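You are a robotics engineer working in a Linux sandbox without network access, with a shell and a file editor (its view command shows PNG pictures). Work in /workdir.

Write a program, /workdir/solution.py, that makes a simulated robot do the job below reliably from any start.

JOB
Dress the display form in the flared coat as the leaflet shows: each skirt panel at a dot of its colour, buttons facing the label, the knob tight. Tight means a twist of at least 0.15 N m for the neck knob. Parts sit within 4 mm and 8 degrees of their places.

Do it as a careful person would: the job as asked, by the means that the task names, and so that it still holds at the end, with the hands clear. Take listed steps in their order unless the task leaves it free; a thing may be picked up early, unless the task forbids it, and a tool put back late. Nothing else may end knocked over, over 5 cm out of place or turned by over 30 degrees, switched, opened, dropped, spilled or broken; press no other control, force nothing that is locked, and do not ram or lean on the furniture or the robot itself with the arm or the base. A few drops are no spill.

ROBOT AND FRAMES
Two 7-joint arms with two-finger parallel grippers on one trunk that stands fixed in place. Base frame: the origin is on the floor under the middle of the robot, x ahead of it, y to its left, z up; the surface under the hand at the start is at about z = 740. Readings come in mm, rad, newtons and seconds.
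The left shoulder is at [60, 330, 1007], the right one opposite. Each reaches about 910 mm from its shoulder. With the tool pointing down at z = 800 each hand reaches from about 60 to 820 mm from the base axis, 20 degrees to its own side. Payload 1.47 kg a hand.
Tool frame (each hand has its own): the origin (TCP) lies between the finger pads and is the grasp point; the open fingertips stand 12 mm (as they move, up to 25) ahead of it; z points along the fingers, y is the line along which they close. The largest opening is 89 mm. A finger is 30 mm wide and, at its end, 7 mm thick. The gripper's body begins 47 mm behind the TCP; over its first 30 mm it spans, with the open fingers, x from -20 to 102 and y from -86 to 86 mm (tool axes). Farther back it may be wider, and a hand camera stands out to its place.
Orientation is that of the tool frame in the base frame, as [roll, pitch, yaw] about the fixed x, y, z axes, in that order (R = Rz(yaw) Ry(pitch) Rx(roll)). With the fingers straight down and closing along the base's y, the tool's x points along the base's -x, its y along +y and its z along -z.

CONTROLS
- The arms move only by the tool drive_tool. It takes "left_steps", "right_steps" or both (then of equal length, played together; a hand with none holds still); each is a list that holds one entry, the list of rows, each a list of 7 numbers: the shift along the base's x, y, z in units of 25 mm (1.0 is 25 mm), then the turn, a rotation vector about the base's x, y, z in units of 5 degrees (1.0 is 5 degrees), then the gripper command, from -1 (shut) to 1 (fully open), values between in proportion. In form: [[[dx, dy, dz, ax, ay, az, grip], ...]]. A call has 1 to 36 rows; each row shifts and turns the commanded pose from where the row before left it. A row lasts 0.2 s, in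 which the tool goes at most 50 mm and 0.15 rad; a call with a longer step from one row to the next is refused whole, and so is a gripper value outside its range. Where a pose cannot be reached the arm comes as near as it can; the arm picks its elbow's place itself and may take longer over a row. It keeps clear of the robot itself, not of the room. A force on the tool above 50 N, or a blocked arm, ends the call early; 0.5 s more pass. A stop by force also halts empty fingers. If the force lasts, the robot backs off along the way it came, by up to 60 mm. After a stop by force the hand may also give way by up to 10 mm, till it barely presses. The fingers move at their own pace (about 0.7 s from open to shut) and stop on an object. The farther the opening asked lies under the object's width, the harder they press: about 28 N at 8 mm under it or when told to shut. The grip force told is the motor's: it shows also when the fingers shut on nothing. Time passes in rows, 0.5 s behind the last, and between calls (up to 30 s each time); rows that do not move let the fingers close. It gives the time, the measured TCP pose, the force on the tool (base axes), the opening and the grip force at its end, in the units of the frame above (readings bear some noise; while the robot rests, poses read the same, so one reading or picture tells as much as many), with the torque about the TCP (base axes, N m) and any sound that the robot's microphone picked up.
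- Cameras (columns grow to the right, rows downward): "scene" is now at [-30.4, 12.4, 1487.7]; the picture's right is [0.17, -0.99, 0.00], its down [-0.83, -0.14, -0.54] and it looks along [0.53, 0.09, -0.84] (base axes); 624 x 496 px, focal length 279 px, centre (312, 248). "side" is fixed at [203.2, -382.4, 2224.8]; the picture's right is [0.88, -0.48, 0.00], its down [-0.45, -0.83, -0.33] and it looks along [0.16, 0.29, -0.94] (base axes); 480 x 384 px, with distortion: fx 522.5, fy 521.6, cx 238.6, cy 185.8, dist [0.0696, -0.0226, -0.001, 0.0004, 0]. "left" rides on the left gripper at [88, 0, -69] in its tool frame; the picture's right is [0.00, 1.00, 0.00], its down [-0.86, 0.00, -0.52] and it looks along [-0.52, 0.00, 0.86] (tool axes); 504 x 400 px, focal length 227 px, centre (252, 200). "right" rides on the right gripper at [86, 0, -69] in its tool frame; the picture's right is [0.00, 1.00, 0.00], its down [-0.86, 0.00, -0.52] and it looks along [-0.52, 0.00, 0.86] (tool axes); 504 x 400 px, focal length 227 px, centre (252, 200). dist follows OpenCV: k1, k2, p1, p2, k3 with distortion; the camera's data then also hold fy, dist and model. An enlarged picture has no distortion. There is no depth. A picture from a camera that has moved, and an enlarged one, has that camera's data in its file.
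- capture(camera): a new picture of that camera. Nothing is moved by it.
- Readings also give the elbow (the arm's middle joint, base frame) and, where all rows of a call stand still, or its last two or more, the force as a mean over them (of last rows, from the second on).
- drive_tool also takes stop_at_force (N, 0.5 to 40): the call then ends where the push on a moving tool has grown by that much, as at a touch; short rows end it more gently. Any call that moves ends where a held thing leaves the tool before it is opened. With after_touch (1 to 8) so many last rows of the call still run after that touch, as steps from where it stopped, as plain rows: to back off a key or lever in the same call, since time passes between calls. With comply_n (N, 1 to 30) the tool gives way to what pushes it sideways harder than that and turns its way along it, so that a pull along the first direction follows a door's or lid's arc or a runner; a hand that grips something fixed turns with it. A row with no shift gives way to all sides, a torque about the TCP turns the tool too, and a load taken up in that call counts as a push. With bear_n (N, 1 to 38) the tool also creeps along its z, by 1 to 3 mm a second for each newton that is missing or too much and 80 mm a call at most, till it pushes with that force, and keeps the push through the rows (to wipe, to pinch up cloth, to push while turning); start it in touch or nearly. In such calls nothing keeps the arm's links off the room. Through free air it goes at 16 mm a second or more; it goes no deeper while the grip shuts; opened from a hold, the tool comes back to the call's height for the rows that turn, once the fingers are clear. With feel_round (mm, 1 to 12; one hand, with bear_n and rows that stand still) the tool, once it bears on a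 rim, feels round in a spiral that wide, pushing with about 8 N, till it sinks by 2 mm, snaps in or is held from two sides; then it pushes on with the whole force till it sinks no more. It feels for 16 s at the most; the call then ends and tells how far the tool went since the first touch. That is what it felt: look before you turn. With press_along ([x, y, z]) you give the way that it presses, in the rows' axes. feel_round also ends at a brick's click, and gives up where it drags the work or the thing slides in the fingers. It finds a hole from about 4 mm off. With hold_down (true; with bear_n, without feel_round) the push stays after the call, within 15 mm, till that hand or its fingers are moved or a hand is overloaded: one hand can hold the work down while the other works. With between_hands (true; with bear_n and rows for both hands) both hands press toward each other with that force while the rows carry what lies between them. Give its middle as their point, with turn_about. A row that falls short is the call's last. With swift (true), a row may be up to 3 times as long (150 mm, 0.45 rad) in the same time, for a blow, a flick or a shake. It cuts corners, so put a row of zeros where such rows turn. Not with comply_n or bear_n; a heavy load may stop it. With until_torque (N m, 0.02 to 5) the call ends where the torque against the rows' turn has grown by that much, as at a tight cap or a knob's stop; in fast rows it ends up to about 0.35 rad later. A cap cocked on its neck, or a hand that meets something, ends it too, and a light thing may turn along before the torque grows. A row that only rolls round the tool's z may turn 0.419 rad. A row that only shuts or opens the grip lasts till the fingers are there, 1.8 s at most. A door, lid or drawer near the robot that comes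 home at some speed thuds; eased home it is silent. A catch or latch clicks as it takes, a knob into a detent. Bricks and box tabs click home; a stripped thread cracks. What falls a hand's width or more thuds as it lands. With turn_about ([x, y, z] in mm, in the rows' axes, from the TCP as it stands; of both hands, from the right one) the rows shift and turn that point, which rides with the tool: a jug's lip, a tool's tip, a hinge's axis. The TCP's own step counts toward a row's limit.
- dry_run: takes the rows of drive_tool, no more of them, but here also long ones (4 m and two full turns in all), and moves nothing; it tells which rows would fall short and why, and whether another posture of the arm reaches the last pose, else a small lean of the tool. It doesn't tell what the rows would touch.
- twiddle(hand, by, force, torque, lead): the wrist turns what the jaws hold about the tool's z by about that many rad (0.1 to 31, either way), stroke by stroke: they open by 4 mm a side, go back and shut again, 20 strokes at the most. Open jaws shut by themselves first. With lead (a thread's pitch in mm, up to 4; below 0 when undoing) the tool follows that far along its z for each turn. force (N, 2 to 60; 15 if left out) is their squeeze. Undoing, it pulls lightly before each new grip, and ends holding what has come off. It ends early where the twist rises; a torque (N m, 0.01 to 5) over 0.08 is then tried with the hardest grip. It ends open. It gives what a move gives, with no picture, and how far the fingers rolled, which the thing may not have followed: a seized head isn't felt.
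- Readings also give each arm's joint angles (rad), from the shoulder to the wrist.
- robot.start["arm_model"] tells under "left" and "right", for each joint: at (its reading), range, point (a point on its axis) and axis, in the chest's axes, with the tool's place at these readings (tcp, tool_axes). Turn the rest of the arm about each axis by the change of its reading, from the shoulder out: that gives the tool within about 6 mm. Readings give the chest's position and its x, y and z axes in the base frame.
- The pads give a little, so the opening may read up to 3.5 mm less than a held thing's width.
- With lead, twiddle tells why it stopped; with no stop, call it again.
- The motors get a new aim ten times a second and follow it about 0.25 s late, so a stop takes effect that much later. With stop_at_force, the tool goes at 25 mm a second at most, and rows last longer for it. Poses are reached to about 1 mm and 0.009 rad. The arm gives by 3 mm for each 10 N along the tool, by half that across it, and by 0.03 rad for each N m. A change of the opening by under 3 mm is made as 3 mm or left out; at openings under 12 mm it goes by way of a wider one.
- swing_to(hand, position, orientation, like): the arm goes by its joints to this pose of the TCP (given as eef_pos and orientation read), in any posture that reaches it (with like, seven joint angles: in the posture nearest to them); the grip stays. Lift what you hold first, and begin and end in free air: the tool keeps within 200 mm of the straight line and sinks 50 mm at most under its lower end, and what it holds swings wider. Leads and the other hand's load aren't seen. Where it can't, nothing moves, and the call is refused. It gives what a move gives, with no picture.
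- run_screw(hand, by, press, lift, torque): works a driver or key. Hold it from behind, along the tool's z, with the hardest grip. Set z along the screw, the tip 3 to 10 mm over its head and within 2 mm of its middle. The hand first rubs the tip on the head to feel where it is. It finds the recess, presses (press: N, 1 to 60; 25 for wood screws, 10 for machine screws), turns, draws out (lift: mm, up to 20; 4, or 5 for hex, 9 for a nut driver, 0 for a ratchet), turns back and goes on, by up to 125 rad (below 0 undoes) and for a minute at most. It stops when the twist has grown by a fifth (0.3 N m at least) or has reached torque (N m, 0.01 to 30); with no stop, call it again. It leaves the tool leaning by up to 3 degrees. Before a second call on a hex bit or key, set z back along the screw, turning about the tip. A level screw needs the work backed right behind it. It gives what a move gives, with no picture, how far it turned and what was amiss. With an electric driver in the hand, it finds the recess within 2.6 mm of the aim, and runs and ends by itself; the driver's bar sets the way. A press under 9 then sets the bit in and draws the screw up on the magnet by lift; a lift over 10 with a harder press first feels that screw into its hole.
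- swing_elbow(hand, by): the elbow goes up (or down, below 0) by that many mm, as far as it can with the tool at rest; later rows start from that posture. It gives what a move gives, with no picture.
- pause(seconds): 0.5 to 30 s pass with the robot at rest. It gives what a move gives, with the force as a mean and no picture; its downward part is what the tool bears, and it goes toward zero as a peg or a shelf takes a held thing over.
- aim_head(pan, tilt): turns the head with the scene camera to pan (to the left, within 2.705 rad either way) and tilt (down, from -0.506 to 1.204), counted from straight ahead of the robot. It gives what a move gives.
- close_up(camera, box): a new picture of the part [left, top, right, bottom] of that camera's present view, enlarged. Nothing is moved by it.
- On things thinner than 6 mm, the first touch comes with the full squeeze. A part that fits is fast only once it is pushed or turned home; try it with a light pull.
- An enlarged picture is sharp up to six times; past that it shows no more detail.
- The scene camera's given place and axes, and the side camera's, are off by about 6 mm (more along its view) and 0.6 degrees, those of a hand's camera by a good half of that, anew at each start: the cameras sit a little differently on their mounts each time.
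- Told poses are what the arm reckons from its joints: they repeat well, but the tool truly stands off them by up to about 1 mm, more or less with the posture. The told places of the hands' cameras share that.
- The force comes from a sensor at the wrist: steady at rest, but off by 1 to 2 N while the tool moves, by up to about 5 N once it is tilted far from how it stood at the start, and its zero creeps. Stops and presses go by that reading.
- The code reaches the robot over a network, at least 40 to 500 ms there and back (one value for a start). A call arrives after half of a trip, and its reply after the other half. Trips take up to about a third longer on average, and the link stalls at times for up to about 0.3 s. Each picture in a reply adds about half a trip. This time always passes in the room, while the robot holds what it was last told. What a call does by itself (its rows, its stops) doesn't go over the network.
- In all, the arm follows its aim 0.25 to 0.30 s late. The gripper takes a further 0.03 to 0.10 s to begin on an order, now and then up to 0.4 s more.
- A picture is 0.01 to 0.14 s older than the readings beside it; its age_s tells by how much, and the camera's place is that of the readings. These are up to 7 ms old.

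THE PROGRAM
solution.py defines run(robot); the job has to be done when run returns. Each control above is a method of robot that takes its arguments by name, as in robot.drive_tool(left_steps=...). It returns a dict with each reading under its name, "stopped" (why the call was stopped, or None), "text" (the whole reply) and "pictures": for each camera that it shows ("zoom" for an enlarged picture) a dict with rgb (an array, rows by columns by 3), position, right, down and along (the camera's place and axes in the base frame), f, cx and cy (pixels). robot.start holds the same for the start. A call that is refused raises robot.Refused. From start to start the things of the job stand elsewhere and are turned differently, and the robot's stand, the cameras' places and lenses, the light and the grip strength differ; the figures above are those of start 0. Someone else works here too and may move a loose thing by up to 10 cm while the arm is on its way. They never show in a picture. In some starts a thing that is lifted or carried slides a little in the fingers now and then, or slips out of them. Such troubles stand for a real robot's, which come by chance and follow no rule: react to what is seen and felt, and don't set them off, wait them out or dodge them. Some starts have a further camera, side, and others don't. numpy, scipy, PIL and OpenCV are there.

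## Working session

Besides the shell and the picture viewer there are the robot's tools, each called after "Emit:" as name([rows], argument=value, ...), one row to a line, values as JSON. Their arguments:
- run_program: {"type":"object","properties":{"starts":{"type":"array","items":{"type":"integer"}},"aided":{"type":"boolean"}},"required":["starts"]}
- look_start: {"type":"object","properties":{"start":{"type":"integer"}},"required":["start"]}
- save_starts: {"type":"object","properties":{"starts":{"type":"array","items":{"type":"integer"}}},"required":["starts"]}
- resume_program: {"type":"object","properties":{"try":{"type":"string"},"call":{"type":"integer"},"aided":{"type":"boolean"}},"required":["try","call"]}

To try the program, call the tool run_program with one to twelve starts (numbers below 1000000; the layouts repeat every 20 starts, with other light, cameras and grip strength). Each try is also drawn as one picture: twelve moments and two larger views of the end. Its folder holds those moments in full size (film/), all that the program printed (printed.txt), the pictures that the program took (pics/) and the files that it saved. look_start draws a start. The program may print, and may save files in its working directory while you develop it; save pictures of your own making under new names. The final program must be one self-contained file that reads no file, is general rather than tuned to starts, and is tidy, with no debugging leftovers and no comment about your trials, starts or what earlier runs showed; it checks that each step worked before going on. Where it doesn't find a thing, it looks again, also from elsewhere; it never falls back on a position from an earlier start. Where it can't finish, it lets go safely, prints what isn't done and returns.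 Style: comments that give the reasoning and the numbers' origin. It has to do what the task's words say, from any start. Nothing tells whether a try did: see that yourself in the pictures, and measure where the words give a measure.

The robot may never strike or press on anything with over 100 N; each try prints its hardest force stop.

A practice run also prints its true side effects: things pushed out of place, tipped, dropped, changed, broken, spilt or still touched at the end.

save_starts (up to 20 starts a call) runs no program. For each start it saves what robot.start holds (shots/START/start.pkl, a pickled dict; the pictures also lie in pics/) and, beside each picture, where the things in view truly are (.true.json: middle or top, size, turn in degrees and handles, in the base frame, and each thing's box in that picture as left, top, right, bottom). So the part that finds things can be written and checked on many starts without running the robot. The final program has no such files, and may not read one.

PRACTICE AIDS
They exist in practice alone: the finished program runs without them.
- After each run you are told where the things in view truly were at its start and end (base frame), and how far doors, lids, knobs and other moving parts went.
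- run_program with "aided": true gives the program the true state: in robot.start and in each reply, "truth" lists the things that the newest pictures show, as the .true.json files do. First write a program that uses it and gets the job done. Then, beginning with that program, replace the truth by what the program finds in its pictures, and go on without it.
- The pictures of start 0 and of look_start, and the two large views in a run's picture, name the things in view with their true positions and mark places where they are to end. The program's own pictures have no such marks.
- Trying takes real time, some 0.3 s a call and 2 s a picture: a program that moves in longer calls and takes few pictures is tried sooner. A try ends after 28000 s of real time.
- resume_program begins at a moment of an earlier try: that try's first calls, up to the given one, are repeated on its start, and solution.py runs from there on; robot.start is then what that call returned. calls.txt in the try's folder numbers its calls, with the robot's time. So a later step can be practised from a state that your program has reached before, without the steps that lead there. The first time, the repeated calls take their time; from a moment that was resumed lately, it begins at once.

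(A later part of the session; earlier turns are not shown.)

```bash
cd /workdir; head -n 270 src/e_world.py
```

```text
# ---------------------------------------------------------------------------------------------
# The table and what is on it
# ---------------------------------------------------------------------------------------------

# How unsure a pose is before a fit: mm along x, y, z, then rad about them.
RESTING = (5, 5, 1.5, 0.02, 0.02, 0.15)
TIPPED = (5, 5, 4, 0.15, 0.15, 0.15)
SETTLED = (0.3, 0.006)
ASKEW = (10, 0.3)
MAT_THICKNESS = 9.0

# What a picture seems to show at one spot: the ways that a thing may lie there, the likeliest first.
Sighting = namedtuple("Sighting", "merit things view")


class Thing(Body):
    """A thing of the job. It lies by itself, or it rides on a carrier: an arm or another thing."""

    def __init__(self, kind, T):
        self.kind, self.shape = kind, kind.shape
        self.carrier, self.own = None, [Link(T)]
        self.rested = T                         # where it was before it was taken up
        self.seat, self.sits = None, False      # the seat that it was left in, and whether it sits well
        self.strayed = False                    # whether it has come to lie here by chance

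    @property
    def links(self):
        return (self.carrier.links if self.carrier else []) + self.own

    @property
    def middle(self):
        return apply(self.T, self.kind.middle)

    @property
    def corners(self):
        return apply(self.T, self.kind.skin[::len(self.kind.skin) // 150])

    def rides(self, other):
        """Whether it moves with the other, an arm or a thing."""
        return other is self or (self.carrier is not None and (
            self.carrier is other or (isinstance(self.carrier, Thing) and self.carrier.rides(other))))

    def put(self, T, carrier=None):
        self.carrier = carrier
        self.own = [Link(inv(chained(carrier.links)) @ T if carrier else T)]

    def loosen(self, sigma, frame=None):
        """Lets fits move it by about sigma in a frame's axes; by default, level ones at its middle."""
        frame = pose(self.middle) if frame is None else frame
        base = chained(self.carrier.links) if self.carrier else np.eye(4)
        self.own = [Link(inv(base) @ frame, sigma), Link(inv(frame) @ self.T)]
        return self

    def distance(self, points):
        return self.kind.bulk.distance(apply(inv(self.T), points))


class World:
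    def __init__(self, rig):
        self.rig, self.arms = rig, list(rig.arms.values())
        self.things, self.form = [], None
        self.table, self.mat, self.mat_half = 740.0, None, None
        # The cameras' told places are off by about this much (mm, rad), says the robot's description.
        self.scene_camera = Link(camera_pose(rig.now["pictures"]["scene"]), (7.0, 0.011))
        for arm in self.arms:
            arm.mount = Link(arm.told_mount, (4.0, 0.007))
        self.casts = {}         # each camera's colour cast
        self.upset = False      # whether things may lie any way up
        # Till it has been seen, everything as high as the form may stand anywhere on the table.
        self.clutter = [Shape().box(320, 1300, -900, 900, 440, 1040)]

    def obstacles(self, but=None):
        """All that stands still, without one thing and what rides on it."""
        ground = [lambda points: points[..., 2] - self.table]
        if self.mat is not None:
            ground.append(block(self.mat @ shift(z=-20), np.r_[self.mat_half + 1.5, 20]))
        standing = [t for t in self.things if not any(map(t.rides, (but, *self.arms)))]
        return ground + [t.distance for t in self.clutter + standing]

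    def beyond_mat(self, points):
        """How far points lie outside the mat's outline; below zero inside it."""
        return (np.abs(apply(inv(self.mat), points)[..., :2]) - self.mat_half).max(-1)

    def over_table(self, point):
        """The table's front edge is near the mat's; to the sides and behind it reaches farther."""
        return self.beyond_mat(point) < 200 and apply(inv(self.mat), point)[0] > -self.mat_half[0] - 40

    def set_down(self, kind, T):
        """T, raised or lowered till the thing touches the mat or the table."""
        skin = apply(T, kind.skin)
        return shift(z=np.max(self.table + MAT_THICKNESS * (self.beyond_mat(skin) < 0) - skin[:, 2])) @ T

    # --- pictures

    def blockers(self):
        return self.things + [Body(Balls(np.vstack([arm.balls() for arm in self.arms])))]

    def photo(self, arm, points=None, margin=10.0):
        """A picture from an arm's camera, or without an arm from the head's, enlarged to show the
        points with a margin (mm) round them."""
        name = arm.name if arm else "scene"
        # Calibrated on the form alone, the head's camera stays some mm off elsewhere, picture by picture.
        head = Link(self.scene_camera.T, (1.5, 0.002)) if self.scene_camera.sigma is None else self.scene_camera
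        links = arm.links + [arm.mount] if arm else [head]
        whole = self.rig.robot.start["pictures"][name]
        size = np.array(whole["rgb"].shape[1::-1])
        c = apply(inv(chained(links)), np.zeros((0, 3)) if points is None else points)
        c = c[c[:, 2] > 30]
        share = 1.0
        if len(c):
            pixels = np.clip(whole["f"] * c[:, :2] / c[:, 2:] + [whole["cx"], whole["cy"]], 0, size)
            extent = np.ptp(pixels, axis=0) + 2 * margin * whole["f"] / np.median(c[:, 2])
            share = max(1 / 6, *(extent / size))     # it is sharp up to six times
        if share > 0.9:
            picture = self.rig.call("capture", camera=name)["pictures"][name]
        else:
            corner = np.clip((pixels.min(0) + pixels.max(0) - share * size) / 2, 0, (1 - share) * size)
            box = [int(v) for v in (*corner, *(corner + share * size))]
            picture = self.rig.call("close_up", camera=name, box=box)["pictures"]["zoom"]
        if name not in self.casts:
            # Each camera's first picture shows the mat, the greenest thing by far.
            tint = tints(cv2.blur(picture["rgb"], (5, 5))[::2, ::2]).reshape(-1, 3)
            tint = tint[tint[:, 2] > 3.6]
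            self.casts[name] = np.median(tint[tint[:, 0] < np.percentile(tint[:, 0], 1.5) + 0.06], 0) - MAT_TINT
        return View(picture, links, self.blockers(), self.casts[name])

    def park(self, arm):
        if np.abs(arm.q - Arm.REST).max() > 0.5 or gap(arm.tool, arm.tool_at(Arm.REST))[0] > 40:
            arm.swing(Arm.REST, self.obstacles())

    def vantage(self, arm, centre, distance, directions, sights=None, rolls=range(0, 360, 40)):
        """Brings an arm's camera to look at centre from the best of these directions that it can
        reach, and tells whether it has. Of the points in sights, most must then be in view."""
        obstacles, options = self.obstacles(), []
        held = [t.distance for t in self.things if t.carrier is arm.other]
        blockers = [b for b in self.things if b.carrier is not arm] + [Body(Balls(arm.other.balls()))]
        for rank, direction in enumerate(directions):
            eye = centre + distance * direction
            if sights is not None:
                hidden = [b.shape.hides(apply(inv(b.T), sights), apply(inv(b.T), eye)) for b in blockers]
                if np.any(hidden, 0).mean() > 0.3:
                    continue
            for roll in rolls:
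                # The fingers fill the picture's lower part, so centre is put a little above its middle.
                C = pose(eye, axes(-direction, np.cross(Z + 1e-3 * X, direction))) @ turn(Z, roll * DEG) @ turn(X, -0.15)
                T = C @ inv(arm.mount.T)
                hand = placed(np.vstack([hand_balls(arm.width), arm.load]), T)
                if clearance(hand, obstacles + held) > 20:
                    options += [(cost + 0.4 * rank, q) for q, cost in arm.best_postures(T, obstacles + held, arm.q)]
            if options and min(o[0] for o in options) < 2.5 + 0.4 * rank:
                break
        for _, q in sorted(options, key=lambda o: o[0])[:3]:
            with suppress(Failed):
                arm.swing(q, obstacles + held)
                return True
        return False

    def overlook(self, centre, distance, elevations, avoid=None):
        """Has the nearer hand that can look at a spot, from the side of its shoulder if possible, and
        from well off the direction avoid. Gives the arm, or None."""
        for arm in sorted(self.arms, key=lambda a: np.linalg.norm(a.shoulder - centre)):
            if len(arm.load):
                continue
            home = np.arctan2(*(arm.shoulder - centre)[1::-1])
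            directions = [heading(home + a * DEG, e * DEG) for e in elevations for a in (0, 45, -45, 90, -90)]
            directions = [d for d in directions if avoid is None or d @ avoid < np.cos(35 * DEG)]
            self.park(arm.other)
            if self.vantage(arm, centre, distance, directions, centre + ring(15, 12, n=6)):
                return arm
        return None

    # --- finding things

    def ways_to_lie(self, kind, T, eye):
        """A pose found at the mat's level may truly be on the mat, beside it, or tipped over its edge."""
        middle = apply(T, kind.middle)
        beyond = self.beyond_mat(middle)
        outward = unit([self.beyond_mat(middle + d) - beyond for d in np.eye(3)])
        tipped = -8 < beyond < kind.radius and kind not in (FORM, RACK)
        ways = []
        for angle in (0, 12, 22, 32) if tipped else (0,):
            U = pose(middle) @ turn(np.cross(Z, outward), angle * DEG) @ pose(-middle) @ T
            drop = self.set_down(kind, U)[2, 3] - U[2, 3]
            ways.append((pose(drop * (middle - eye) / (middle - eye)[2]) @ U, TIPPED if tipped or T[2, 2] < 0.3 else RESTING))
        return ways

    @staticmethod
    def colour_share(thing, view):
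        """The share of a thing's visible surface that has the right colour; small marks count for more."""
        skin, colours = (a[::len(a) // 800] for a in (thing.kind.skin, thing.kind.colours))
        likeness, seen = view.colours(apply(thing.T, skin), thing)
        seen &= ~thing.shape.hides(skin, apply(inv(thing.T), view.T[:3, 3])) & (colours != ANY)
        # Points that crowd together in the picture, as on a surface seen edge-on, count as one.
        cells = np.round(view.project(apply(thing.T, skin)) / (4 * view.scale(thing.middle))) @ [1, 1e4]
        _, cell = np.unique(cells, return_inverse=True)
        weight = seen / np.maximum(np.bincount(cell, seen), 1)[cell]
        weight /= np.sqrt(np.bincount(colours, weight, 6) + 1)[colours]
        return weight @ likeness[np.arange(len(skin)), colours] / (weight.sum() + 1e-9)

    def merit(self, thing, views, doubt, free=None):
        """Fits a thing, with what rides on it, to pictures. Gives the share of the edges that were found,
        less where the colours are wrong. A true fit has about 0.9, a false one under 0.6."""
        riders = [t for t in self.things if t.rides(thing) and t is not thing]
        pairs = [(view, t) for t in [thing] + riders for view in views]
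        shares, counts = np.array(fit(pairs, doubt, 5, free)).T
        # Seen from above, the sheen on the disc's polished top takes up to half of its colour.
        enough = 0.4 if thing.kind is DISC and thing in self.things else 0.7
        shares *= [min(1.0, self.colour_share(t, view) / enough) for view, t in pairs]
        return shares @ counts / max(counts.sum(), 25)

    @staticmethod
    def evidence(merit, thing, views):
        """The plain back of a panel fits the outline of its front as well, so of two fits the better is
        the one that explains more edges. The way that a thing lies in the kit is a little likelier."""
        count = sum(len(view.outline(thing)[0]) for view in views)
        return (merit - 0.3) * count ** 0.4 * (1.1 if thing.kind.lying(thing.T) is thing.kind.rests[0] else 1)

    def taken(self, kind, T):
        """Whether a thing that is known already fills that place."""
        return any(np.mean(t.distance(apply(T, kind.skin[::20])) < 0) > 0.3
                   or (t.kind is kind and max(gap(t.T, T) / np.array([6, 8 * DEG])) < 1) for t in self.things)

    def guesses(self, kind, view, centres, half):
        """Poses that the colours round these spots suggest, the best first. At first, things are taken to
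        lie as in the kit, except the bodice, which easily falls over."""
        rests = kind.rests if self.upset or kind is BODICE else kind.rests[:1]
        found = [g for c in centres for g in colour_search(view, kind, rests, np.r_[c[:2], self.mat[2, 3]], half)]
        return [T for _, T in sorted(found, key=lambda g: -g[0])]

    def sighting(self, kind, view, spot):
        """Fits a kind of thing to the picture at one spot, in each way that it can lie."""
        tried, fits = [], []
        for T in self.guesses(kind, view, [spot], 25):
            alike = [U for U in tried if kind.lying(U) is kind.lying(T)]
            if len(alike) < 3 and all(max(gap(T, U) * np.array([1, kind.radius])) > 15 for U in alike):
                tried.append(T)
                for U, sigma in self.ways_to_lie(kind, T, view.T[:3, 3]):
                    thing = Thing(kind, U).loosen(sigma)
                    slide(view, thing, thing.own[0], 5)
                    fits.append((self.merit(thing, [view], 4), thing))
        fits.sort(key=lambda f: -self.evidence(*f, [view]))
        return Sighting(fits[0][0] if fits else 0, [thing for _, thing in fits[:5]], view)

    def sightings(self, kind, view, centres, half, count=1):
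        """Looks for so many things of a kind in a picture, round these spots. Gives all that may be one."""
        tried, found = [], []
        for T in self.guesses(kind, view, centres, half):
            spot = apply(T, kind.middle)
            if all(np.linalg.norm(spot - s) > 30 for s in tried) and self.over_table(spot) and not self.taken(kind, T):
                tried.append(spot)
                found.append(self.sighting(kind, view, spot))
                if len(found) >= count + 6 or sum(s.merit > 0.86 for s in found) >= count:
                    break
        return [s for s in found if s.merit > 0.3]

    def second_look(self, sighting):
        """Looks at the spot from nearby and from another side. Two pictures also give the pose of a thing
        that leans on something: the best fit so far is jolted and fitted again. Gives the thing, or None."""
        kind, spot, views = sighting.things[0].kind, sighting.things[0].middle, [sighting.view]
        for distance in (230, 320, 410):
            if arm := self.overlook(spot, distance, (55, 70, 40), avoid=unit(views[0].T[:3, 3] - spot)):
                break
        else:
            return None
        views.append(self.photo(arm, spot + ring(kind.radius, 0, n=8), 35))
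        guesses = [thing.T for thing in sighting.things + self.sighting(kind, views[1], spot).things]
        rng, best = np.random.default_rng(0), (-np.inf, 0, None)
        for i in range(len(guesses) + 50):
            if i < len(guesses):
                thing = Thing(kind, guesses[i]).loosen(TIPPED)
```

```bash
cd /workdir; tail -n +271 src/e_world.py
```

```text
            elif best[1] < 0.84:
                T = (best[2].T if i % 2 else guesses[rng.integers(len(guesses))]) @ pose(kind.middle)
                T = T @ pose(rng.normal(0, 6, 3), spin(rng.normal(0, 10 / kind.radius, 3))) @ pose(-kind.middle)
                thing = Thing(kind, T).loosen(ASKEW)
                slide(views[i // 2 % 2], thing, thing.own[0], 8)
            else:
                break
            merit = self.merit(thing, views, 6)
            best = max(best, (self.evidence(merit, thing, views), merit, thing), key=lambda b: b[0])
        return Thing(kind, best[2].T) if best[1] > 0.68 and not self.taken(kind, best[2].T) else None

    def look_at(self, kind, poses):
        """Looks for a thing at about one of these poses, whatever holds it up there. Gives it, or None."""
        things, fits = [Thing(kind, T).loosen(TIPPED) for T in poses], []
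        corners = np.vstack([thing.corners for thing in things])
        view = self.photo(self.overlook(corners.mean(0), 300, (55, 70, 40)), corners, 35)
        for thing in sorted(things, key=lambda t: -self.colour_share(t, view))[:12]:
            slide(view, thing, thing.own[0], 8)
            merit = self.merit(thing, [view], 4)
            if merit > 0.35 and not self.taken(kind, thing.T):
                fits.append((merit, thing))
        fits.sort(key=lambda f: -self.evidence(*f, [view]))
        return self.second_look(Sighting(fits[0][0], [thing for _, thing in fits[:5]], view)) if fits else None

    def leaning(self, kind, near):
        """The poses in which a panel that has slid down one side of the form may stand against it, with
        its hem on the base or the mat."""
        coat = [t.distance for t in self.things if t.rides(self.form)]
        upper = np.array([(*p, 0) for p in kind.hull if p[2] > -100])
        tilts = np.array([turn(Y, -a * DEG) @ shift(-7.5 - FLARE * HEM, 0, HEM) for a in range(-8, 45)])
        side = np.arctan2(*apply(inv(self.form.T), near)[1::-1])
        for a in range(-48, 49, 4):
            for radius, z in ((90, 0), (103, -BASE), (114, -BASE), (126, -BASE), (140, -BASE)):
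                poses = self.form.T @ turn(Z, side + a * DEG) @ shift(radius, 0, z) @ tilts
                yield poses[np.argmax(clearance(placed(upper, poses), coat) < 0.5)]

    def tiles(self, rows, columns):
        """Spots spread over the mat and the table beside and behind it."""
        x, y = self.mat_half
        return [apply(self.mat, (u, v, 0)) for u in np.linspace(-x - 30, x + 130, 2 * rows + 1)[1::2]
                for v in np.linspace(-y - 170, y + 170, 2 * columns + 1)[1::2]]

    def search(self, kinds, near=None):
        """Finds one thing for each entry of kinds and adds it to the things: first with the head's camera,
        then from above with a hand's, and then once more from a lower angle. Gives the kinds not found."""
        missing = list(kinds)

        def add(thing, views):
            if thing and not self.taken(thing.kind, thing.T):
                thing.put(thing.T)
                missing.remove(thing.kind)
                for things in (self.things, *(view.blockers for view in views)):
                    things.append(thing)

        def look(pictures, half):
            views, doubtful = [view for view, _ in pictures], []
            for kind in dict.fromkeys(missing):
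                seen = [s for view, centres in pictures for s in self.sightings(kind, view, centres, half, missing.count(kind))]
                for sighting in sorted(seen, key=lambda s: -s.merit):
                    # One picture will do for a thing that lies untouched, the way that the kit is laid out.
                    thing = sighting.things[0]
                    if near is None and sighting.merit > 0.74 and kind.lying(thing.T) is kind.rests[0] and kind in missing:
                        add(thing, views)
                    else:
                        doubtful.append(sighting)
            looks = len(missing) + 1
            for sighting in sorted(doubtful, key=lambda s: -s.merit):
                thing = sighting.things[0]
                if looks and thing.kind in missing and not self.taken(thing.kind, thing.T):
                    looks -= 1
                    add(self.second_look(sighting), views)

        tiles = np.array(self.tiles(2, 4))
        if near is None:
            for arm in self.arms:
                self.park(arm)
            look([(self.photo(None, centres, 170), centres) for centres in (tiles[[0, 1, 4, 5]], tiles[[2, 3, 6, 7]])], 160)
            spots = sorted(tiles, key=lambda c: (c[0] > self.mat[0, 3], -abs(c[1] - self.mat[1, 3])))
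        else:
            spots = [np.r_[near[:2], self.mat[2, 3]]] + sorted(tiles, key=lambda c: np.linalg.norm(c - near))
        self.upset = True
        for elevations in ((80, 60), (50, 35)):
            for centre in spots:
                if missing and (arm := self.overlook(centre, 380, elevations)):
                    look([(self.photo(arm, centre + ring(210, 0, n=8)), [centre])], 175)
        return missing

    # --- the first look round

    def find_mat(self, view):
        grid = survey_grid(np.array([600, 0, self.table + MAT_THICKNESS]), 340, 2.5)
        likeness, _ = view.colours(grid)
        green = np.uint8(view.inside(view.project(grid)) & (likeness[..., GREEN] > 0.5))
        _, labels, stats, _ = cv2.connectedComponentsWithStats(cv2.morphologyEx(green, cv2.MORPH_OPEN, np.ones((3, 3))))
        if len(stats) < 2 or stats[1:, 4].max() < 10000:
            raise Failed("the mat is not to be seen")
        (x, y), sides, angle = cv2.minAreaRect(np.float32(grid[labels == 1 + stats[1:, 4].argmax(), :2]))
        quarters = round(angle / 90)
        self.mat = shift(x, y, grid[0, 0, 2]) @ turn(Z, (angle - 90 * quarters) * DEG)
        self.mat_half = np.roll(sides, quarters) / 2 + 1

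    def find_form(self):
        """Finds the form, and by seeing it from several sides, how the cameras really sit on their mounts."""
        overview = self.photo(None, apply(self.mat, rectangle(-200, 200, -260, 260, 100)), 60)
        seen = self.sightings(FORM, overview, self.tiles(2, 4)[1:3] + self.tiles(2, 4)[5:7], 160)
        if not seen:
            raise Failed("the display form is not to be seen")
        form = max(seen, key=lambda s: s.merit).things[0]
        self.form, self.things = form, [form]
        # From here on the unseen things are taken to be as high as the sleeve stand, and the leaflet behind.
        self.clutter = [Shape().box(-600, 600, -900, 900, -125, 125, T=self.mat)
                        .box(self.mat_half[0], 600, -400, 400, 0, 250, T=self.mat)
                        .loft(ring(130, 0), ring(40, 290), T=form.T)]
        centre, views = apply(form.T, (0, 0, 100)), []
        for arm in self.arms:
            self.park(arm.other)
            home, rolls = np.arctan2(*(arm.shoulder - centre)[1::-1]), np.arange(0, 360, 30)
            for swing, elevation in ((-45, 35), (35, 40), (0, 70), (0, 45)):
                directions = [heading(home + (arm.side * -swing + a) * DEG, (elevation + e) * DEG)
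                              for a, e in ((0, 0), (15, 8), (-15, 8), (0, 16))]
                # The last view is taken with the hand rolled a quarter turn from the one before.
                if (swing, elevation) == (0, 45) and views:
                    level = axes(-directions[0], np.cross(Z, directions[0]))
                    roll = yaw_of(level.T @ views[-1].T[:3, :3]) / DEG
                    rolls = roll + np.array([70, 100, -70, -100])
                if self.vantage(arm, centre, 340, directions, rolls=rolls):
                    views.append(self.photo(arm, form.corners, 35))
            if sum(v.links[-1] is arm.mount for v in views) < 3:
                raise Failed(f"the {arm.name} hand cannot look at the form")
        tries, start = [], form.T
        for yaw in np.arange(0, FACE, 6 * DEG):
            form.put(start @ turn(Z, yaw))
            form.loosen((20, 20, 10, 0.005, 0.005, 0.1))
            tries.append((home_in(views[0], form, form.own[0], 30), form.T))
        form.put(upright(max(tries, key=lambda t: t[0])[1]))
        form.loosen((30, 30, 10, 0.001, 0.001, 0.1))
        pairs = [(view, form) for view in views + [overview]]
        for doubt in (22, 8):
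            # Each view is first laid on the form by itself; the joint fit then shares out its error.
            for view, _ in pairs:
                link = view.links[0]
                firm, link.sigma = link.sigma, np.repeat((15, 0.012), 3)
                home_in(view, form, link, doubt)
                link.sigma = firm
            fit(pairs, 1.5)
        self.read_marks(views)
        shares = [share for share, _ in fit(pairs, 1.0)]
        if np.median(shares) < 0.6:
            raise Failed("the form does not fit its pictures")
        for arm in self.arms:
            arm.mount = Link(arm.mount.T)
        self.scene_camera = Link(self.scene_camera.T)
        self.table = form.T[2, 3] - BASE - MAT_THICKNESS

    def find_form_again(self, doubt):
        """The form, with all that is on it, has been moved by up to doubt (mm) and may have turned."""
        for arm in self.arms:
            if not len(arm.load):
                self.park(arm)
        form = self.form
        view = self.photo(None, form.corners, 30 + doubt)

        def stand(T):
            form.put(pose((*T[:2, 3], self.table + MAT_THICKNESS + BASE)) @ turn(Z, yaw_of(T)))
            form.loosen((10, 10, 0.5, 0.002, 0.002, 0.1), form.T)

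        def tried(T):
            stand(T)
            slide(view, form, form.own[0], 22)
            stand(form.T)
            return self.merit(form, [view], 4, form.own[:1]), form.T

        start, steps = form.T, survey_grid(np.zeros(3), int(doubt / 33), 36.0).reshape(-1, 3)
        _, T = max((tried(pose(step) @ start) for step in steps), key=lambda t: t[0])
        # The coat can look alike from several faces; a larger turn is believed only if it fits clearly better.
        merit, T = max((tried(pose(T[:3, 3], start[:3, :3]) @ turn(Z, a * DEG)) for a in range(-176, 180, 8)),
                       key=lambda t: t[0] - 0.05 * (gap(start, t[1])[1] / FACE) ** 0.5)
        stand(T if merit > 0.55 else start)
        if merit <= 0.55:
            raise Failed("the form is not to be found again")

    def base_views(self):
        """Pictures of the form's base: one from the head, and as long as more are asked for, from all round."""
        rim = apply(self.form.T, ring(100, -8))
        for arm in self.arms:
            self.park(arm)
        yield self.photo(None, rim)
        for azimuth in (180, 120, 240, 60, 300, 0):
            arm = self.arms[azimuth >= 180]
            self.park(arm.other)
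            directions = [heading((azimuth + a) * DEG, e * DEG) for e in (40, 55) for a in (0, 30, -30)]
            if self.vantage(arm, rim.mean(0) + 70 * heading(azimuth * DEG), 280, directions):
                yield self.photo(arm, rim)

    def read_marks(self, views):
        """Turns the form's x axis to the gold label on its rim, and reads which faces have the red dots."""
        def shown(points, weights):
            """The mean of a mix of tints over the pictures that show these points."""
            values = np.concatenate([tint[seen] @ weights for tint, seen in (v.surface(self.form, points) for v in views)])
            return values.mean() if len(values) >= len(points) else np.nan

        # The label is yellower and lighter than the dark wood of the rim.
        rim = np.array([100.5 * heading(a * DEG) + z * Z for a in range(-13, 14, 2) for z in (-5, -8, -11)])
        for view in self.base_views():
            views = views + [view]
            gold = np.array([shown(apply(turn(Z, k * FACE), rim), (0, 1, 0.5)) for k in range(10)])
            if np.nanmax(gold) > np.nanmedian(gold) + 0.14:
                break
        else:
            raise Failed("the FRONT label is not to be seen")
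        self.form.put(self.form.T @ turn(Z, np.nanargmax(gold) * FACE))
        self.form.loosen((30, 30, 10, 0.001, 0.001, 0.1))
        dots = np.array([dot(k) for k in range(10)])
        first = int(shown(dots[1::2], (1, 0, 0)) > shown(dots[0::2], (1, 0, 0)))
        self.faces = {RED: range(first, 10, 2), PALE: range(1 - first, 10, 2)}

    def find_clutter(self):
        """What else stands on the table: a heap of red cloth, and behind the mat the printed leaflet."""
        for arm in self.arms:
            self.park(arm)
        view = self.photo(None, np.array(self.tiles(2, 4)[4:]), 200)
        self.clutter = []
        grid = survey_grid(self.mat[:3, 3], 200, 4.0)
        likeness, seen = view.colours(grid)
        red = cv2.morphologyEx(np.uint8(seen & (likeness[..., RED] > 0.5)), cv2.MORPH_OPEN, np.ones((5, 5)))
        _, labels, stats, _ = cv2.connectedComponentsWithStats(cv2.morphologyEx(red, cv2.MORPH_CLOSE, np.ones((5, 5))))
        for k in 1 + np.flatnonzero(stats[1:, 4] > 300):
            # The cloth is a dome about 70 mm high within its outline.
            outline = cv2.approxPolyDP(cv2.convexHull(np.float32(grid[labels == k, :2])), 3, True)[:, 0]
            foot = np.column_stack([outline, np.full(len(outline), self.table)])
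            self.clutter.append(Shape().loft(foot, 0.75 * foot + 0.25 * foot.mean(0) + 75 * Z))
        tries, shape = [], leaflet_shape()
        for y in range(-240, 241, 80):
            for yaw in range(-24, 25, 8):
                guess = self.mat @ shift(self.mat_half[0] + 80, y, -MAT_THICKNESS) @ turn(Z, yaw * DEG)
                card = Body(shape, Link(guess, (60, 60, 0.5, 0.002, 0.02, 0.1)))
                slide(view, card, card.links[0], 55)
                share, count = fit([(view, card)], 14, free=card.links)[0]
                tries.append(((share - 0.5) * count, share, card.T))
        _, share, T = max(tries, key=lambda t: t[0])
        # If it is not to be made out, all of the strip behind the mat is avoided.
        half, T = (214, T) if share > 0.6 else (400, self.mat @ shift(self.mat_half[0], 0, -MAT_THICKNESS))
        self.clutter.append(Shape().loft(rectangle(-8, 260, -half, half, 0), rectangle(150, 260, -half, half, 260), T=T))

    def survey(self):
        for arm in self.arms:
            arm.move(shift(z=max(0.0, 1130 - arm.tool[2, 3])) @ arm.tool)
        for arm in sorted(self.arms, key=lambda a: -a.side * a.tool[1, 3]):
            self.park(arm)
        self.find_mat(self.photo(None))
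        self.find_form()
        for arm in self.arms:
            self.park(arm)
        self.find_mat(self.photo(None, apply(self.mat, rectangle(*np.outer(self.mat_half, (-1, 1)).ravel(), 0)), 40))
        missing = self.search([RACK, *[PANELS[RED]] * 5, *[PANELS[PALE]] * 5, BELT, BODICE, COLLAR, DISC, KNOB])
        if missing:
            raise Failed("not to be found: " + ", ".join(kind.name for kind in missing))
        rack = self.of(RACK)[0]
        rack.shape = RACK.bulk
        self.things += [Thing(SLEEVE, rack.T @ hook) for hook in HOOKS]
        self.find_clutter()

    def of(self, kind):
        return [t for t in self.things if t.kind is kind]
```

```bash
cd /workdir; cat src/f_plan.py; head -n 150 src/g_job.py
```

```text
# ---------------------------------------------------------------------------------------------
# Planning: which arm takes a thing, and how, so that it can also put it where it goes
# ---------------------------------------------------------------------------------------------

# T is the tool's pose in the thing's axes; the fingers come and go at the opening.
Grip = namedtuple("Grip", "T width opening cost")
# A pose T at which a thing is taken or left, and the poses by which it gets from there to free air.
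Stop = namedtuple("Stop", "T way thing tag", defaults=(None, None))
# How an arm serves a stop: the step by which the open hand backs off to free air, its posture there,
# and its posture at the end of the way.
Station = namedtuple("Station", "cost arm grip stop back q_back q_out")
Transfer = namedtuple("Transfer", "cost take leave")


def pinch(foot, up, side, lean, width, spare, cost, rise=1.5):
    """A grip on a line that rises from foot. The hand leans toward side, where its camera is, or away
    from it. The pads' lowest corner stays rise above foot, with the line well inside the pads."""
    up, side, way = unit(up), unit(side), 1 if lean >= 0 else -1
    back = np.cos(lean) * up + np.sin(lean) * side
    across = np.cos(lean) * side - np.sin(lean) * up
    corner = foot + rise * up + way * np.interp(abs(lean) / DEG, (0, 12, 45, 78, 90), (15, 7, 0, -7, -15)) * side
    return Grip(pose(corner - way * 15 * across + tip(width) * back, axes(-back, across)), width, width + spare, cost)


def panel_grips(kind):
    """By the rib, with the camera toward the tab: only so does it see the hole and the pin. One that
    lies rib down is taken by the edges of its narrow end, to be turned over."""
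    out, slope = unit([1, 0, FLARE]), unit([-FLARE, 0, 1])
    grips = [pinch(np.array([9.83 - FLARE * z, 0, z]), out, slope, lean * DEG, 10.1, 14, abs(lean) / 25 + extra)
             for z, extra in ((-45, 0), (-75, 0.6)) for lean in (0, 15, 28, 40, -15, -30, -45)]
    for rest in kind.rests[1:]:
        up, plate = rest[2, :3], np.array([8.8 + 22 * FLARE, 0, -22])
        foot, along = plate - apply(rest, plate)[2] * up, slope - (slope @ up) * up
        grips += [pinch(foot, up, np.sign(lean) * along, lean * DEG, 24.5, 20, 3) for lean in (30, 20, -50, -62)]
    return grips


def ring_grips(diameter, leans):
    return [pinch(np.zeros(3), Z, X, lean * DEG, diameter, 14, abs(lean) / 25 + extra, rise)
            for lean in leans for rise, extra in ((1.5, 0), (4.0, 1.5))]


def bodice_grips():
    """By the neck; or, for one that lies with its neck out of reach, across the chest, where the sides
    are nearly parallel, and less deeply if it has rolled so that a finger would meet the table."""
    grips = [pinch(82.8 * Z, Z, heading(a * DEG), lean * DEG, 22, 16, abs(lean) / 30 + abs(np.sin(a * DEG)) / 2, 2.5)
             for a in range(0, 360, 45) for lean in (0, 20, -20, -40) + ((-60, -75, -90, 40, 60) if a % 180 == 0 else ())]
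    for z, width, depth, cost in ((54, 77.5, 12, 3), (36, 71.5, 12, 4), (54, 77.5, 6, 5), (36, 71.5, 6, 6)):
        grips += [pinch(z * Z - depth * up, up, -np.sign(lean) * Z, lean * DEG, width, min(14, OPEN - width), cost)
                  for up in (X, -X) for lean in (20, 35, 50, -20, -35, -50)]
    return grips


def sleeve_grips():
    """By the top of the tube, from outside and above; obliquely, where the outside faces away from the
    robot; or, for one that lies, across the tube's lower part."""
    grips, axis = [], TUBE[:3, 2]
    for way in (1, -1):
        grips += [pinch(np.array([9.5, 0, -9]), X, way * Z, way * lean * DEG, 21.4, 12, abs(lean - 50) / 40 + (way < 0))
                  for lean in (0, 30, 50, 70, 90)]
        for side in (1, -1):
            out = TUBE[:3, :3] @ heading(side * 40 * DEG)
            grips += [pinch(apply(TUBE, (0, 0, -35)) - 7.5 * out, out, way * axis, way * lean * DEG, 20.3, 8, 2 - way / 2)
                      for lean in (25, 45, 60)]
            for out in (TUBE[:3, :3] @ heading(side * a * DEG) for a in (68, 90, 112)):
                grips += [pinch(apply(TUBE, (0, 0, -62)) - 7 * out, out, way * axis, lean * DEG, 19.5, 8, 3 + abs(lean) / 40)
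                          for lean in (0, 28, -25, -45, -62)]
    return grips


GRIPS = {
    **{kind: panel_grips(kind) for kind in PANELS.values()},
    BELT: ring_grips(57.8, (-62, -66, 0, -30)),      # only the first two let the post pass the hand
    COLLAR: ring_grips(31.9, (0, 15, -15, 28, -30, -45, -62)),      # the last also takes it off its side
    DISC: ring_grips(30, (0, 15, -15, 28, -30, -45)),
    KNOB: ring_grips(25.6, (0, 15, -15, 28, -30, -45, -62)),
    BODICE: bodice_grips(),
    SLEEVE: sleeve_grips(),
    FORM: [pinch(196 * Z, Z, side, lean * DEG, width, 18, abs(lean) / 40 + extra, 0)
           for side, width, extra in ((Y, 7, 0), (-Y, 7, 0), (X, 12, 0.3), (-X, 12, 0.3)) for lean in (0, 25, -25, 45, -65)],
}


def variants(kind, T):
    """Round things may be held and seated at any turn. If they lie on their side, one turn is level."""
    if kind.period:
        return [T]
    start = pose(T[:3, 3], axes(T[:3, 2], Z)) if abs(T[2, 2]) < 0.7 else T
    return [start @ turn(Z, a * DEG) for a in range(0, 360, 30)]


def carry_cost(arm, a, b):
    return 0.12 * np.abs(b - a).sum() + max(0.0, arm.strays(a, b) - 40) / 50


class Planner:
    """Plans for one kind of thing and one state of the table."""

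    def __init__(self, world, kind):
        self.world, self.kind, self.known = world, kind, {}

    def stations(self, arm, grip, stops):
        """The ways in which an arm can serve any of the stops with this grip."""
        for stop in stops:
            if (arm, id(grip), id(stop)) not in self.known:
                self.known[arm, id(grip), id(stop)] = list(self._stations(arm, grip, stop)), grip, stop
        return [station for stop in stops for station in self.known[arm, id(grip), id(stop)][0]]

    def _stations(self, arm, grip, stop):
        tool = stop.T @ grip.T
        way = [T @ grip.T for T in stop.way]
        if not all(arm.may_reach(T) for T in (tool, way[-1])):
            return
        if self.kind is KNOB and stop.tag and (grip.T[2, 2] > -0.999 or np.hypot(*grip.T[:2, 3]) > 2):
            return      # the wrist can only screw it on about the tool's own axis
        if self.kind is BODICE and stop.tag and grip.T[2, 0] > 0.8:
            return      # with the camera on top of a level hand, the hand would hide the form
        obstacles = self.world.obstacles(but=stop.thing)
        itself = [t.distance for t in self.world.things if t.carrier is stop.thing is not None]
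        itself.append(Thing(self.kind, stop.T).distance)
        # The knob's seat is at the limit of the arm's reach, so there the hand rises no more than it must.
        for back in (shift(z=-d) for d in (33 if self.kind is KNOB and stop.tag else 45, 70, 100)):
            if clearance(placed(hand_balls(grip.opening), tool @ back), obstacles + itself) > 18:
                break
        room = 500.0
        for width, path, things in ((grip.opening, [tool @ back], obstacles + itself), (grip.width, way, obstacles)):
            poses = np.array([tool] + [between(A, B, t) for A, B in zip([tool] + path, path)
                                       for t in np.linspace(1, 0, int(gap(A, B)[0] / 15) + 1, endpoint=False)])
            balls = placed(hand_balls(width), poses)
            # The fingers are placed to a millimetre; the rest of the hand is to keep 3 mm more.
            balls[..., 3] += 3 * (balls[..., 3] > 10)
            room = min(room, clearance(balls, things).min())
            if room < 0.5:
                return
        for q, cost in arm.best_postures(tool, obstacles + itself, other=Arm.REST, count=3):
            q_back = arm.follow(q, [tool @ back], obstacles, Arm.REST)
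            q_out = None if q_back is None else arm.follow(q, way, obstacles, Arm.REST)
            if q_out is not None:
                yield Station(cost + max(0, 1.3 - room), arm, grip, stop, back, q_back, q_out)

    def delivery(self, arm, grip, targets):
        """The best station at which an arm can leave what it holds now, or None."""
        return min(self.stations(arm, grip, targets), default=None,
                   key=lambda station: station.cost + carry_cost(arm, arm.q, station.q_out))

    def transfer(self, sources, targets, grips):
        """The cheapest way to take the thing at one of the sources and leave it at one of the targets."""
        best = None
        for grip in sorted(grips, key=lambda g: g.cost):
            if best and best.cost < grip.cost + 2:
                break
            for arm in self.world.arms:
                for take in self.stations(arm, grip, sources):
                    for leave in self.stations(arm, grip, targets):
                        cost = grip.cost + take.cost + leave.cost
                        if best is None or cost < best.cost:
                            cost += carry_cost(arm, take.q_out, leave.q_out)
                            best = Transfer(cost, take, leave) if best is None or cost < best.cost else best
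        return best
# ---------------------------------------------------------------------------------------------
# Handling
# ---------------------------------------------------------------------------------------------

# A place in the coat: the pose T in the axes of the thing that bears it.
Seat = namedtuple("Seat", "base T")

# The way out of a seat, in its axes: first to just above the pin, post or slot, then to free air.
WAYS = {**dict.fromkeys(PANELS.values(), ((0, 0, 12), (22, 0, 32))), BELT: ((0, 0, 132), (0, 0, 155)),
        BODICE: ((0, 0, 120), (0, 0, 142)), SLEEVE: ((0, 0, 24), (25, 0, 44)), COLLAR: ((0, 0, 21), (0, 0, 58)),
        DISC: ((0, 0, 20), (0, 0, 45)), KNOB: ((0, 0, 12), (0, 0, 30))}
# A panel is offered with its hem 5 mm out, so that the tab lands first and the hem then swings in.
OFFERS = dict.fromkeys(PANELS.values(), turn(Y, -2.5 * DEG))
NUDGED = (0.7, 0.7, 0.4, 0.001, 0.001, 0.004)   # the form from one picture to the next
# Pins and slots catch within about 1.5 mm. If the aim by sight has missed, the next ones lie round it.
AIMS = ((0, 0), (1.2, 0), (-1.2, 0), (0, 1.2), (0, -1.2))
FORM_WEIGHT = 13.5  # N, as the wrist feels it
GIVE = 0.5          # mm that the outstretched arm gives for each N
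PITCH = 1.0         # of the stud's thread
TIGHT = 0.24        # N m: the 0.15 asked for, with room for the sensor's error; the form's weight holds more


class Astray(Failed):
    """A thing is not where it was thought to be."""

    def __init__(self, thing):
        super().__init__(f"the {thing.kind.name} has gone astray")
        self.thing = thing


def in_hand(kind):
    """How far a thing may slide and pivot between the pads. The belt is seen face on, where its tilt
    hardly shows, so one fit may change that only a little."""
    return np.array((2.0, 0.8, 2.0) + ((0.015,) * 3 if kind is BELT else (0.04, 0.1, 0.04)))


def misfit(kind, T, goal):
    """How far a thing at T is from the goal: mm at its origin or its middle, and the angle."""
    d = inv(goal) @ T
    points = np.array([np.zeros(3), kind.middle])
    angle = np.arccos(np.clip(d[2, 2], -1, 1)) if kind.period == 0 else np.linalg.norm(rotvec(d))
    return np.linalg.norm(apply(d, points) - points, axis=1).max(), angle


class Dresser:
    def __init__(self, robot):
        self.rig = Rig(robot)
        self.world = World(self.rig)
        self.grip, self.missed = None, []       # the grip in use, and those that have failed

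    # --- looking

    def views(self, arm, points, margin=15.0):
        """Pictures of these points from the hand's camera and, unless the arm hides them, the head's."""
        w = self.world
        eye = w.scene_camera.T[:3, 3]
        free = w.blockers()[-1].shape.hides(points, eye).mean() < 0.7
        return [w.photo(camera, points, margin) for camera in ([arm, None] if free else [arm])]

    def refit(self, thing, views, sigma, frame, guesses=(), good=0.8):
        """Fits a thing where it should be, and if that is poor, from other guesses (poses in frame's axes)."""
        links = [k for view in views for k in view.links] + (thing.carrier.links if thing.carrier else [])

        def restore(T, poses):
            for link, link_pose in zip(links, poses):
                link.T = link_pose
            thing.put(T, thing.carrier)

        start, first, best = thing.T, [k.T for k in links], (-1,)
        for guess in (None, np.eye(4), *guesses):
            restore(start if guess is None else frame @ guess @ inv(frame) @ start, first)
            thing.loosen(sigma, frame)
            if guess is not None:
                slide(views[0], thing, thing.own[0], 10)
                thing.own[0].prior = thing.own[0].T
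                for view in views[1:]:
                    slide(view, thing, view.links[0], 6)
            best = max(best, (self.world.merit(thing, views, 3), thing.T, [k.T for k in links]), key=lambda b: b[0])
            if best[0] > good:
                break
        if best[0] < 0.6 and len(views) == 2:       # the arm may hide more from the head than it should
            restore(start, first)
            return self.refit(thing, views[:1], sigma, frame, guesses, good)
        restore(*best[1:])
        if thing.kind is BODICE:        # only the colour of the placket tells its front from its back
            front = sum(self.world.colour_share(thing, view) for view in views)
            thing.put(best[1] @ turn(Z, np.pi), thing.carrier)
            if sum(self.world.colour_share(thing, view) for view in views) < front + 0.08:
                thing.put(best[1], thing.carrier)
        return best[0]

    def check_hold(self, arm, thing, views=None):
        """Makes sure that the hand still holds the thing and, given pictures, measures how."""
        if not arm.holds:
            raise Astray(thing)
        if views:
            pivots = [turn(Y, a * DEG) for a in (10, -10, 20, -20, 32, -32, 45, -45)]
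            if self.refit(thing, views, in_hand(thing.kind), arm.tool @ shift(z=20), pivots) < 0.5:
                raise Failed(f"the {thing.kind.name} is not to be made out in the hand")
            self.note_load(arm, thing)

    @staticmethod
    def note_load(arm, thing):
        points = apply(inv(arm.tool) @ thing.T, thing.kind.hull)
        arm.load = np.column_stack([points, np.full(len(points), 2.0)])

    def measure_coat(self, views, *also, but=None):
        """Fits the form with all that is on it, together with these things, which the caller has loosened.
        What the cameras' places are off by then drops out of the one's pose relative to the other."""
        form = self.world.form
        coat = [t for t in self.world.things if t.rides(form) and t not in (*also, but)]
        start = form.T
        for doubt in (2.5, 8, 25):
            form.put(upright(form.T))
            form.loosen(np.multiply(NUDGED, np.array([doubt / 2.5] * 2 + [1, 1, 1, doubt / 2.5]) ** 1.5), form.T)
            if doubt > 10:
                slide(views[-1], form, form.own[0], doubt)
            pairs = [(view, t) for t in coat + list(also) for view in views]
            shares, counts = np.array(fit(pairs, min(doubt, 6))[:len(views) * len(coat)]).T
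            if shares @ counts > 0.6 * counts.sum() > 20:
                return
        form.put(start)
        raise Astray(form)

    # --- where things are taken and left

    @staticmethod
    def targets(kind, seats):
        stops = []
        for seat in seats:
            for T in variants(kind, seat.T):
                offer = OFFERS.get(kind, np.eye(4))
                way = [seat.base.T @ T @ shift(*p) @ offer for p in WAYS[kind]]
                stops.append(Stop(seat.base.T @ T @ offer, way, None, Seat(seat.base, T)))
        return stops

    @staticmethod
    def sources(thing):
        stops = []
        for T in variants(thing.kind, thing.T):
            if thing.seat is None:
                way = [shift(z=45) @ T]
            else:
                seat = thing.seat.base.T @ thing.seat.T
                way = [pose(apply(seat, p), T[:3, :3]) for p in WAYS[thing.kind]]
            stops.append(Stop(T, way, thing))
        return stops

    # --- the moves
```

```bash
cd /workdir; tail -n +151 src/g_job.py
```

```text
    def reach(self, station):
        """Goes to a thing, looks once more, and brings the open fingers round it. Tells whether they are."""
        w, arm, grip, stop = self.world, station.arm, station.grip, station.stop
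        thing = stop.thing
        thing.put(stop.T, thing.carrier)
        w.park(arm.other)
        arm.grip(grip.opening)
        arm.swing(station.q_back, w.obstacles())
        views = self.views(arm, thing.corners)
        level = thing.seat is None and w.beyond_mat(thing.middle) < -thing.kind.radius
        if thing is w.form:
            self.measure_coat(views)
        elif self.refit(thing, views, RESTING if level else TIPPED, pose(thing.middle)) < 0.6:
            self.missed.append(id(grip.T))      # if it is there after all, it will be seen from elsewhere
            thing.put(stop.T, thing.carrier)
            raise Astray(thing)
        if max(misfit(thing.kind, thing.T, stop.T) / np.array([4, 4 * DEG])) > 1:
            return False
        if thing.kind.period == 0:
            thing.put(pose(thing.T[:3, 3], axes(thing.T[:3, 2], stop.T[:3, 0])), thing.carrier)
        tool = thing.T @ grip.T
        if arm.move(tool @ shift(z=-15), stop_at_force=6) and not arm.move(tool, speed=10, stop_at_force=3):
            arm.move(arm.tool @ shift(z=-0.7))
        if gap(arm.tool, tool)[0] < 3:
            return True
        self.missed.append(id(grip.T))
        arm.move(tool @ station.back)
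        return False

    def clasp(self, station):
        """Goes to a thing and grips it. Tells whether it holds it."""
        arm, grip, thing = station.arm, station.grip, station.stop.thing
        if not self.reach(station):
            return False
        if not -4 < arm.grip(grip.width - 9) - grip.width < 1.5 + 0.1 * grip.width:
            self.missed.append(id(grip.T))
            self.release(station, thing, thing.carrier)
            return False
        self.grip, thing.seat, thing.rested = grip, None, thing.T
        thing.put(arm.tool @ inv(grip.T), arm)
        self.note_load(arm, thing)
        return True

    def lift(self, station):
        arm, stop = station.arm, station.stop
        way = [T @ inv(stop.T) @ arm.tool for T in stop.way]
        arm.move(way[0], speed=25, stop_at_force=20)
        self.check_hold(arm, stop.thing)
        if way[1:]:
            arm.move(*way[1:], speed=70)

    @staticmethod
    def release(station, thing, carrier=None):
        arm = station.arm
        thing.put(thing.T, carrier)
        arm.load = np.zeros((0, 4))
        arm.grip(station.grip.opening)
        arm.move(arm.aim @ station.back, speed=50)

    def sight(self, arm, thing, seat):
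        """Measures the held thing and its seat in the same pictures. Gives the tool's pose in the thing's axes."""
        goal = seat.base.T @ seat.T
        self.check_hold(arm, thing)
        views = self.views(arm, np.vstack([thing.corners, apply(goal @ inv(thing.T), thing.corners)]), 25)
        self.check_hold(arm, thing, views)
        if seat.base is not self.world.form:
            seat.base.loosen(SETTLED)
        self.measure_coat(views, thing.loosen(in_hand(thing.kind) / 2, arm.tool @ shift(z=20)))
        return inv(thing.T) @ arm.tool

    def insert(self, station, thing):
        """Lines a held thing up over its seat by sight and lowers it. Tells whether it is home."""
        arm, seat, kind = station.arm, station.stop.tag, thing.kind
        offer, ((_, _, hover), outside) = OFFERS.get(kind, np.eye(4)), WAYS[kind]

        def at(*offset):
            return seat.base.T @ seat.T @ shift(*offset) @ offer

        hold = self.sight(arm, thing, seat)
        if max(gap(hold, station.grip.T) / np.array([6, 8 * DEG])) > 1:
            return False
        for aim in AIMS:
            for speed in (50, 15, 15, 15):
                if not arm.move(at(*aim, hover) @ hold, speed=speed, stop_at_force=5):
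                    arm.move(at(*outside) @ hold, speed=25, stop_at_force=12)
                    raise Astray(self.world.form)       # nothing should be in the way so far out
                hold = self.sight(arm, thing, seat)
                miss = inv(at(*aim, hover)) @ thing.T
                if np.linalg.norm(miss[:2, 3]) < 1.0 and misfit(kind, miss, np.eye(4))[1] < 1.2 * DEG:
                    break
            # Slowly till it has entered; the stop at a touch comes 0.25 s late.
            entered = max(0.7, hover - 35)
            if arm.move(at(*aim, hover) @ hold, at(*aim, entered) @ hold, speed=6, stop_at_force=3) and entered > 1:
                if arm.move(at(*aim, 8) @ hold, speed=20, stop_at_force=5):
                    arm.move(at(*aim, 0.7) @ hold, speed=6, stop_at_force=3)
            hold = self.sight(arm, thing, seat)
            height = (inv(at()) @ thing.T)[2, 3]
            if 2.5 < height < hover - 9:        # it has entered, and only rubs
                arm.move(shift(z=0.7 - height) @ arm.tool, speed=12, stop_at_force=9)
                hold = self.sight(arm, thing, seat)
            # It drops the last bit when the fingers open, but the knob stays on the start of its thread.
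            home = at(0, 0, np.clip(height, 0, 4 if kind is KNOB else 2))
            if max(misfit(kind, thing.T, home) / np.array([3, 6 * DEG])) < 1:
                return True
            arm.move(shift(z=at(0, 0, hover)[2, 3] - thing.T[2, 3]) @ arm.tool, speed=25, stop_at_force=12)
            hold = self.sight(arm, thing, seat)
        arm.move(at(*outside) @ hold, speed=50, stop_at_force=8)
        return False

    def lay_down(self, station, thing):
        arm, stop = station.arm, station.stop
        arm.swing(station.q_out, self.world.obstacles())
        self.check_hold(arm, thing, self.views(arm, thing.corners))
        hold = inv(thing.T) @ arm.tool
        if max(gap(hold, station.grip.T) / np.array([6, 8 * DEG])) < 1:
            arm.move(shift(z=6) @ stop.T @ hold, stop_at_force=6)
            arm.move(shift(z=-2) @ stop.T @ hold, speed=8, stop_at_force=3)
            self.check_hold(arm, thing)
            self.release(station, thing)
            if thing.kind.lying(stop.T)[2, :3] @ stop.T[2, :3] < 0.99:     # it was let go to tip over
                raise Astray(thing)

    def screw(self, station, knob):
        """Turns the knob, which is between the fingers, down the stud. It is tight once the wrist has
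        felt the twist rise with the knob on the disc; higher up, that means that it has caught askew."""
        arm, form, tight = station.arm, self.world.form, False
        knob.put(knob.T, form)
        for _ in range(8):
            start = arm.tool[2, 3]
            stopped = self.rig.call("twiddle", hand=arm.name, by=31, lead=PITCH, torque=TIGHT)["stopped"]
            arm.aim, arm.order, arm.load = arm.tool, arm.width, np.zeros((0, 4))
            knob.put(shift(z=arm.tool[2, 3] - start) @ knob.T, form)
            self.inspect(arm, knob)
            height = (inv(form.T @ knob.seat.T) @ knob.T)[2, 3]
            if stopped and "twist" in stopped:
                tight = height < 2
                if tight:
                    break
                self.rig.call("twiddle", hand=arm.name, by=-2 * np.pi, lead=-PITCH, force=40)
                arm.aim, arm.order = arm.tool, arm.width
                arm.grip(station.grip.opening)
            centred = pose(apply(knob.T, (0, 0, station.grip.T[2, 3])), axes(-Z, arm.tool[:3, 0]))
            arm.move(centred, speed=10, stop_at_force=5)
        self.release(station, knob, form)
        knob.sits = self.inspect(arm, knob) and tight

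    def off_seat(self, thing, views):
        """Measures a thing on the form. Gives the share that it uses of the 4 mm and 8 degrees allowed."""
        self.measure_coat(views, but=thing)
        seat, start = thing.seat.base.T @ thing.seat.T, thing.T
        # A free fit can slide along the line of sight, onto the edges beside the thing's own. It counts
        # only where it explains the pictures better than a fit that stays near the seat.
        thing.put(seat, thing.carrier)
        merit, near = self.world.merit(thing.loosen((0.7, 0.012), seat), views, 1.2), thing.T
        thing.put(start, thing.carrier)
        free = self.refit(thing, views, (1.5, 0.03), start, [inv(start) @ seat], good=1)
        if max(merit, free) < 0.5:
            raise Astray(thing)
        if merit > free - 0.03:
            thing.put(near, thing.carrier)
        thing.loosen(SETTLED, thing.T)
        return max(misfit(thing.kind, thing.T, thing.seat.base.T @ thing.seat.T) / np.array([4, 8 * DEG]))

    def inspect(self, arm, thing):
        return self.off_seat(thing, self.views(arm, thing.corners, 25)) < 0.75

    def review(self, kinds):
        """Looks at the coat from both sides and from the front, since the hand may have pushed one part
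        while it set the next. A part that no picture shows well keeps its last measure."""
        w, views = self.world, []
        things = [t for t in w.things if t.kind in kinds and t.sits]
        corners = np.vstack([t.corners for t in things])
        for arm in w.arms:
            w.park(arm.other)
            directions = [heading(arm.side * a * DEG, e * DEG) for a in (90, 110, 135, 160) for e in (55, 40)]
            if w.vantage(arm, corners.mean(0), 280, directions):
                views.append(w.photo(arm, corners, 20))
        w.park(w.arms[-1])
        views.append(w.photo(None, corners, 20))
        self.measure_coat(views)
        for thing in things:
            good = [view for view in views if len(view.outline(thing)[0]) > 30]
            thing.sits = not good or self.off_seat(thing, good) < 0.9

    def haul(self, station):
        """Takes the form along its way, hanging by its post just clear of the mat. The pads can barely
        hold its weight. Where it has slid down the hand rises again before the next step, for if it
        drags, the post wrenches the jaws open."""
        arm, form, way = station.arm, station.stop.thing, station.stop.way
        unloaded, width, ground, risen = arm.reading("contact_force")[2], arm.width, form.T[2, 3], 0
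        for A, B in zip(way[:1] + way, way):
            lacking = FORM_WEIGHT - (unloaded - arm.reading("contact_force")[2])
            rise = GIVE * lacking + 1.5 if lacking > 1.5 else 0
            if risen + rise > 28 or abs(arm.width - width) > 1.5:
                break
            risen += rise
            arm.move(shift(z=rise) @ B @ inv(A) @ arm.tool, speed=70, trim=True)
        arm.move(shift(z=-risen) @ arm.tool, speed=8, trim=True, stop_at_force=FORM_WEIGHT - 2)
        self.release(station, form)
        form.put(shift(z=ground - form.T[2, 3]) @ form.T)

    def move_form(self, angle, position):
        """Turns the form by the angle and brings it to the position, in as many strokes as the wrist needs."""
        w, form = self.world, self.world.form
        for _ in range(8):
            start, planner = form.T, Planner(w, FORM)
            step = (position - start[:3, 3]) * [1, 1, 0]
            if abs(angle) < 3 * DEG and np.linalg.norm(step) < 4:
                return
            for share in (1, 0.67, 0.5, 0.34, 0.2):
                count = int(share * max(abs(angle) / (20 * DEG), np.linalg.norm(step) / 20)) + 2
                way = [pose(t * step + 6 * Z) @ start @ turn(Z, t * angle) for t in np.linspace(0, share, count)]
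                stops, obstacles = [Stop(start, way, form)], w.obstacles(but=form)
                stations = [s for arm in w.arms for grip in self.grips(FORM) for s in planner.stations(arm, grip, stops)
                            if arm.follow(s.q_out, [way[-1] @ grip.T @ s.back], obstacles, Arm.REST) is not None]
                if stations:
                    break
            else:
                raise Failed("the form's post is out of reach")
            station = min(stations, key=lambda s: s.cost + s.grip.cost)
            if self.clasp(station):
                self.haul(station)
            w.find_form_again(0)
            angle -= share * angle / 2 + wrap(yaw_of(form.T) - yaw_of(start) - share * angle / 2)
        raise Failed("the form cannot be turned")
```

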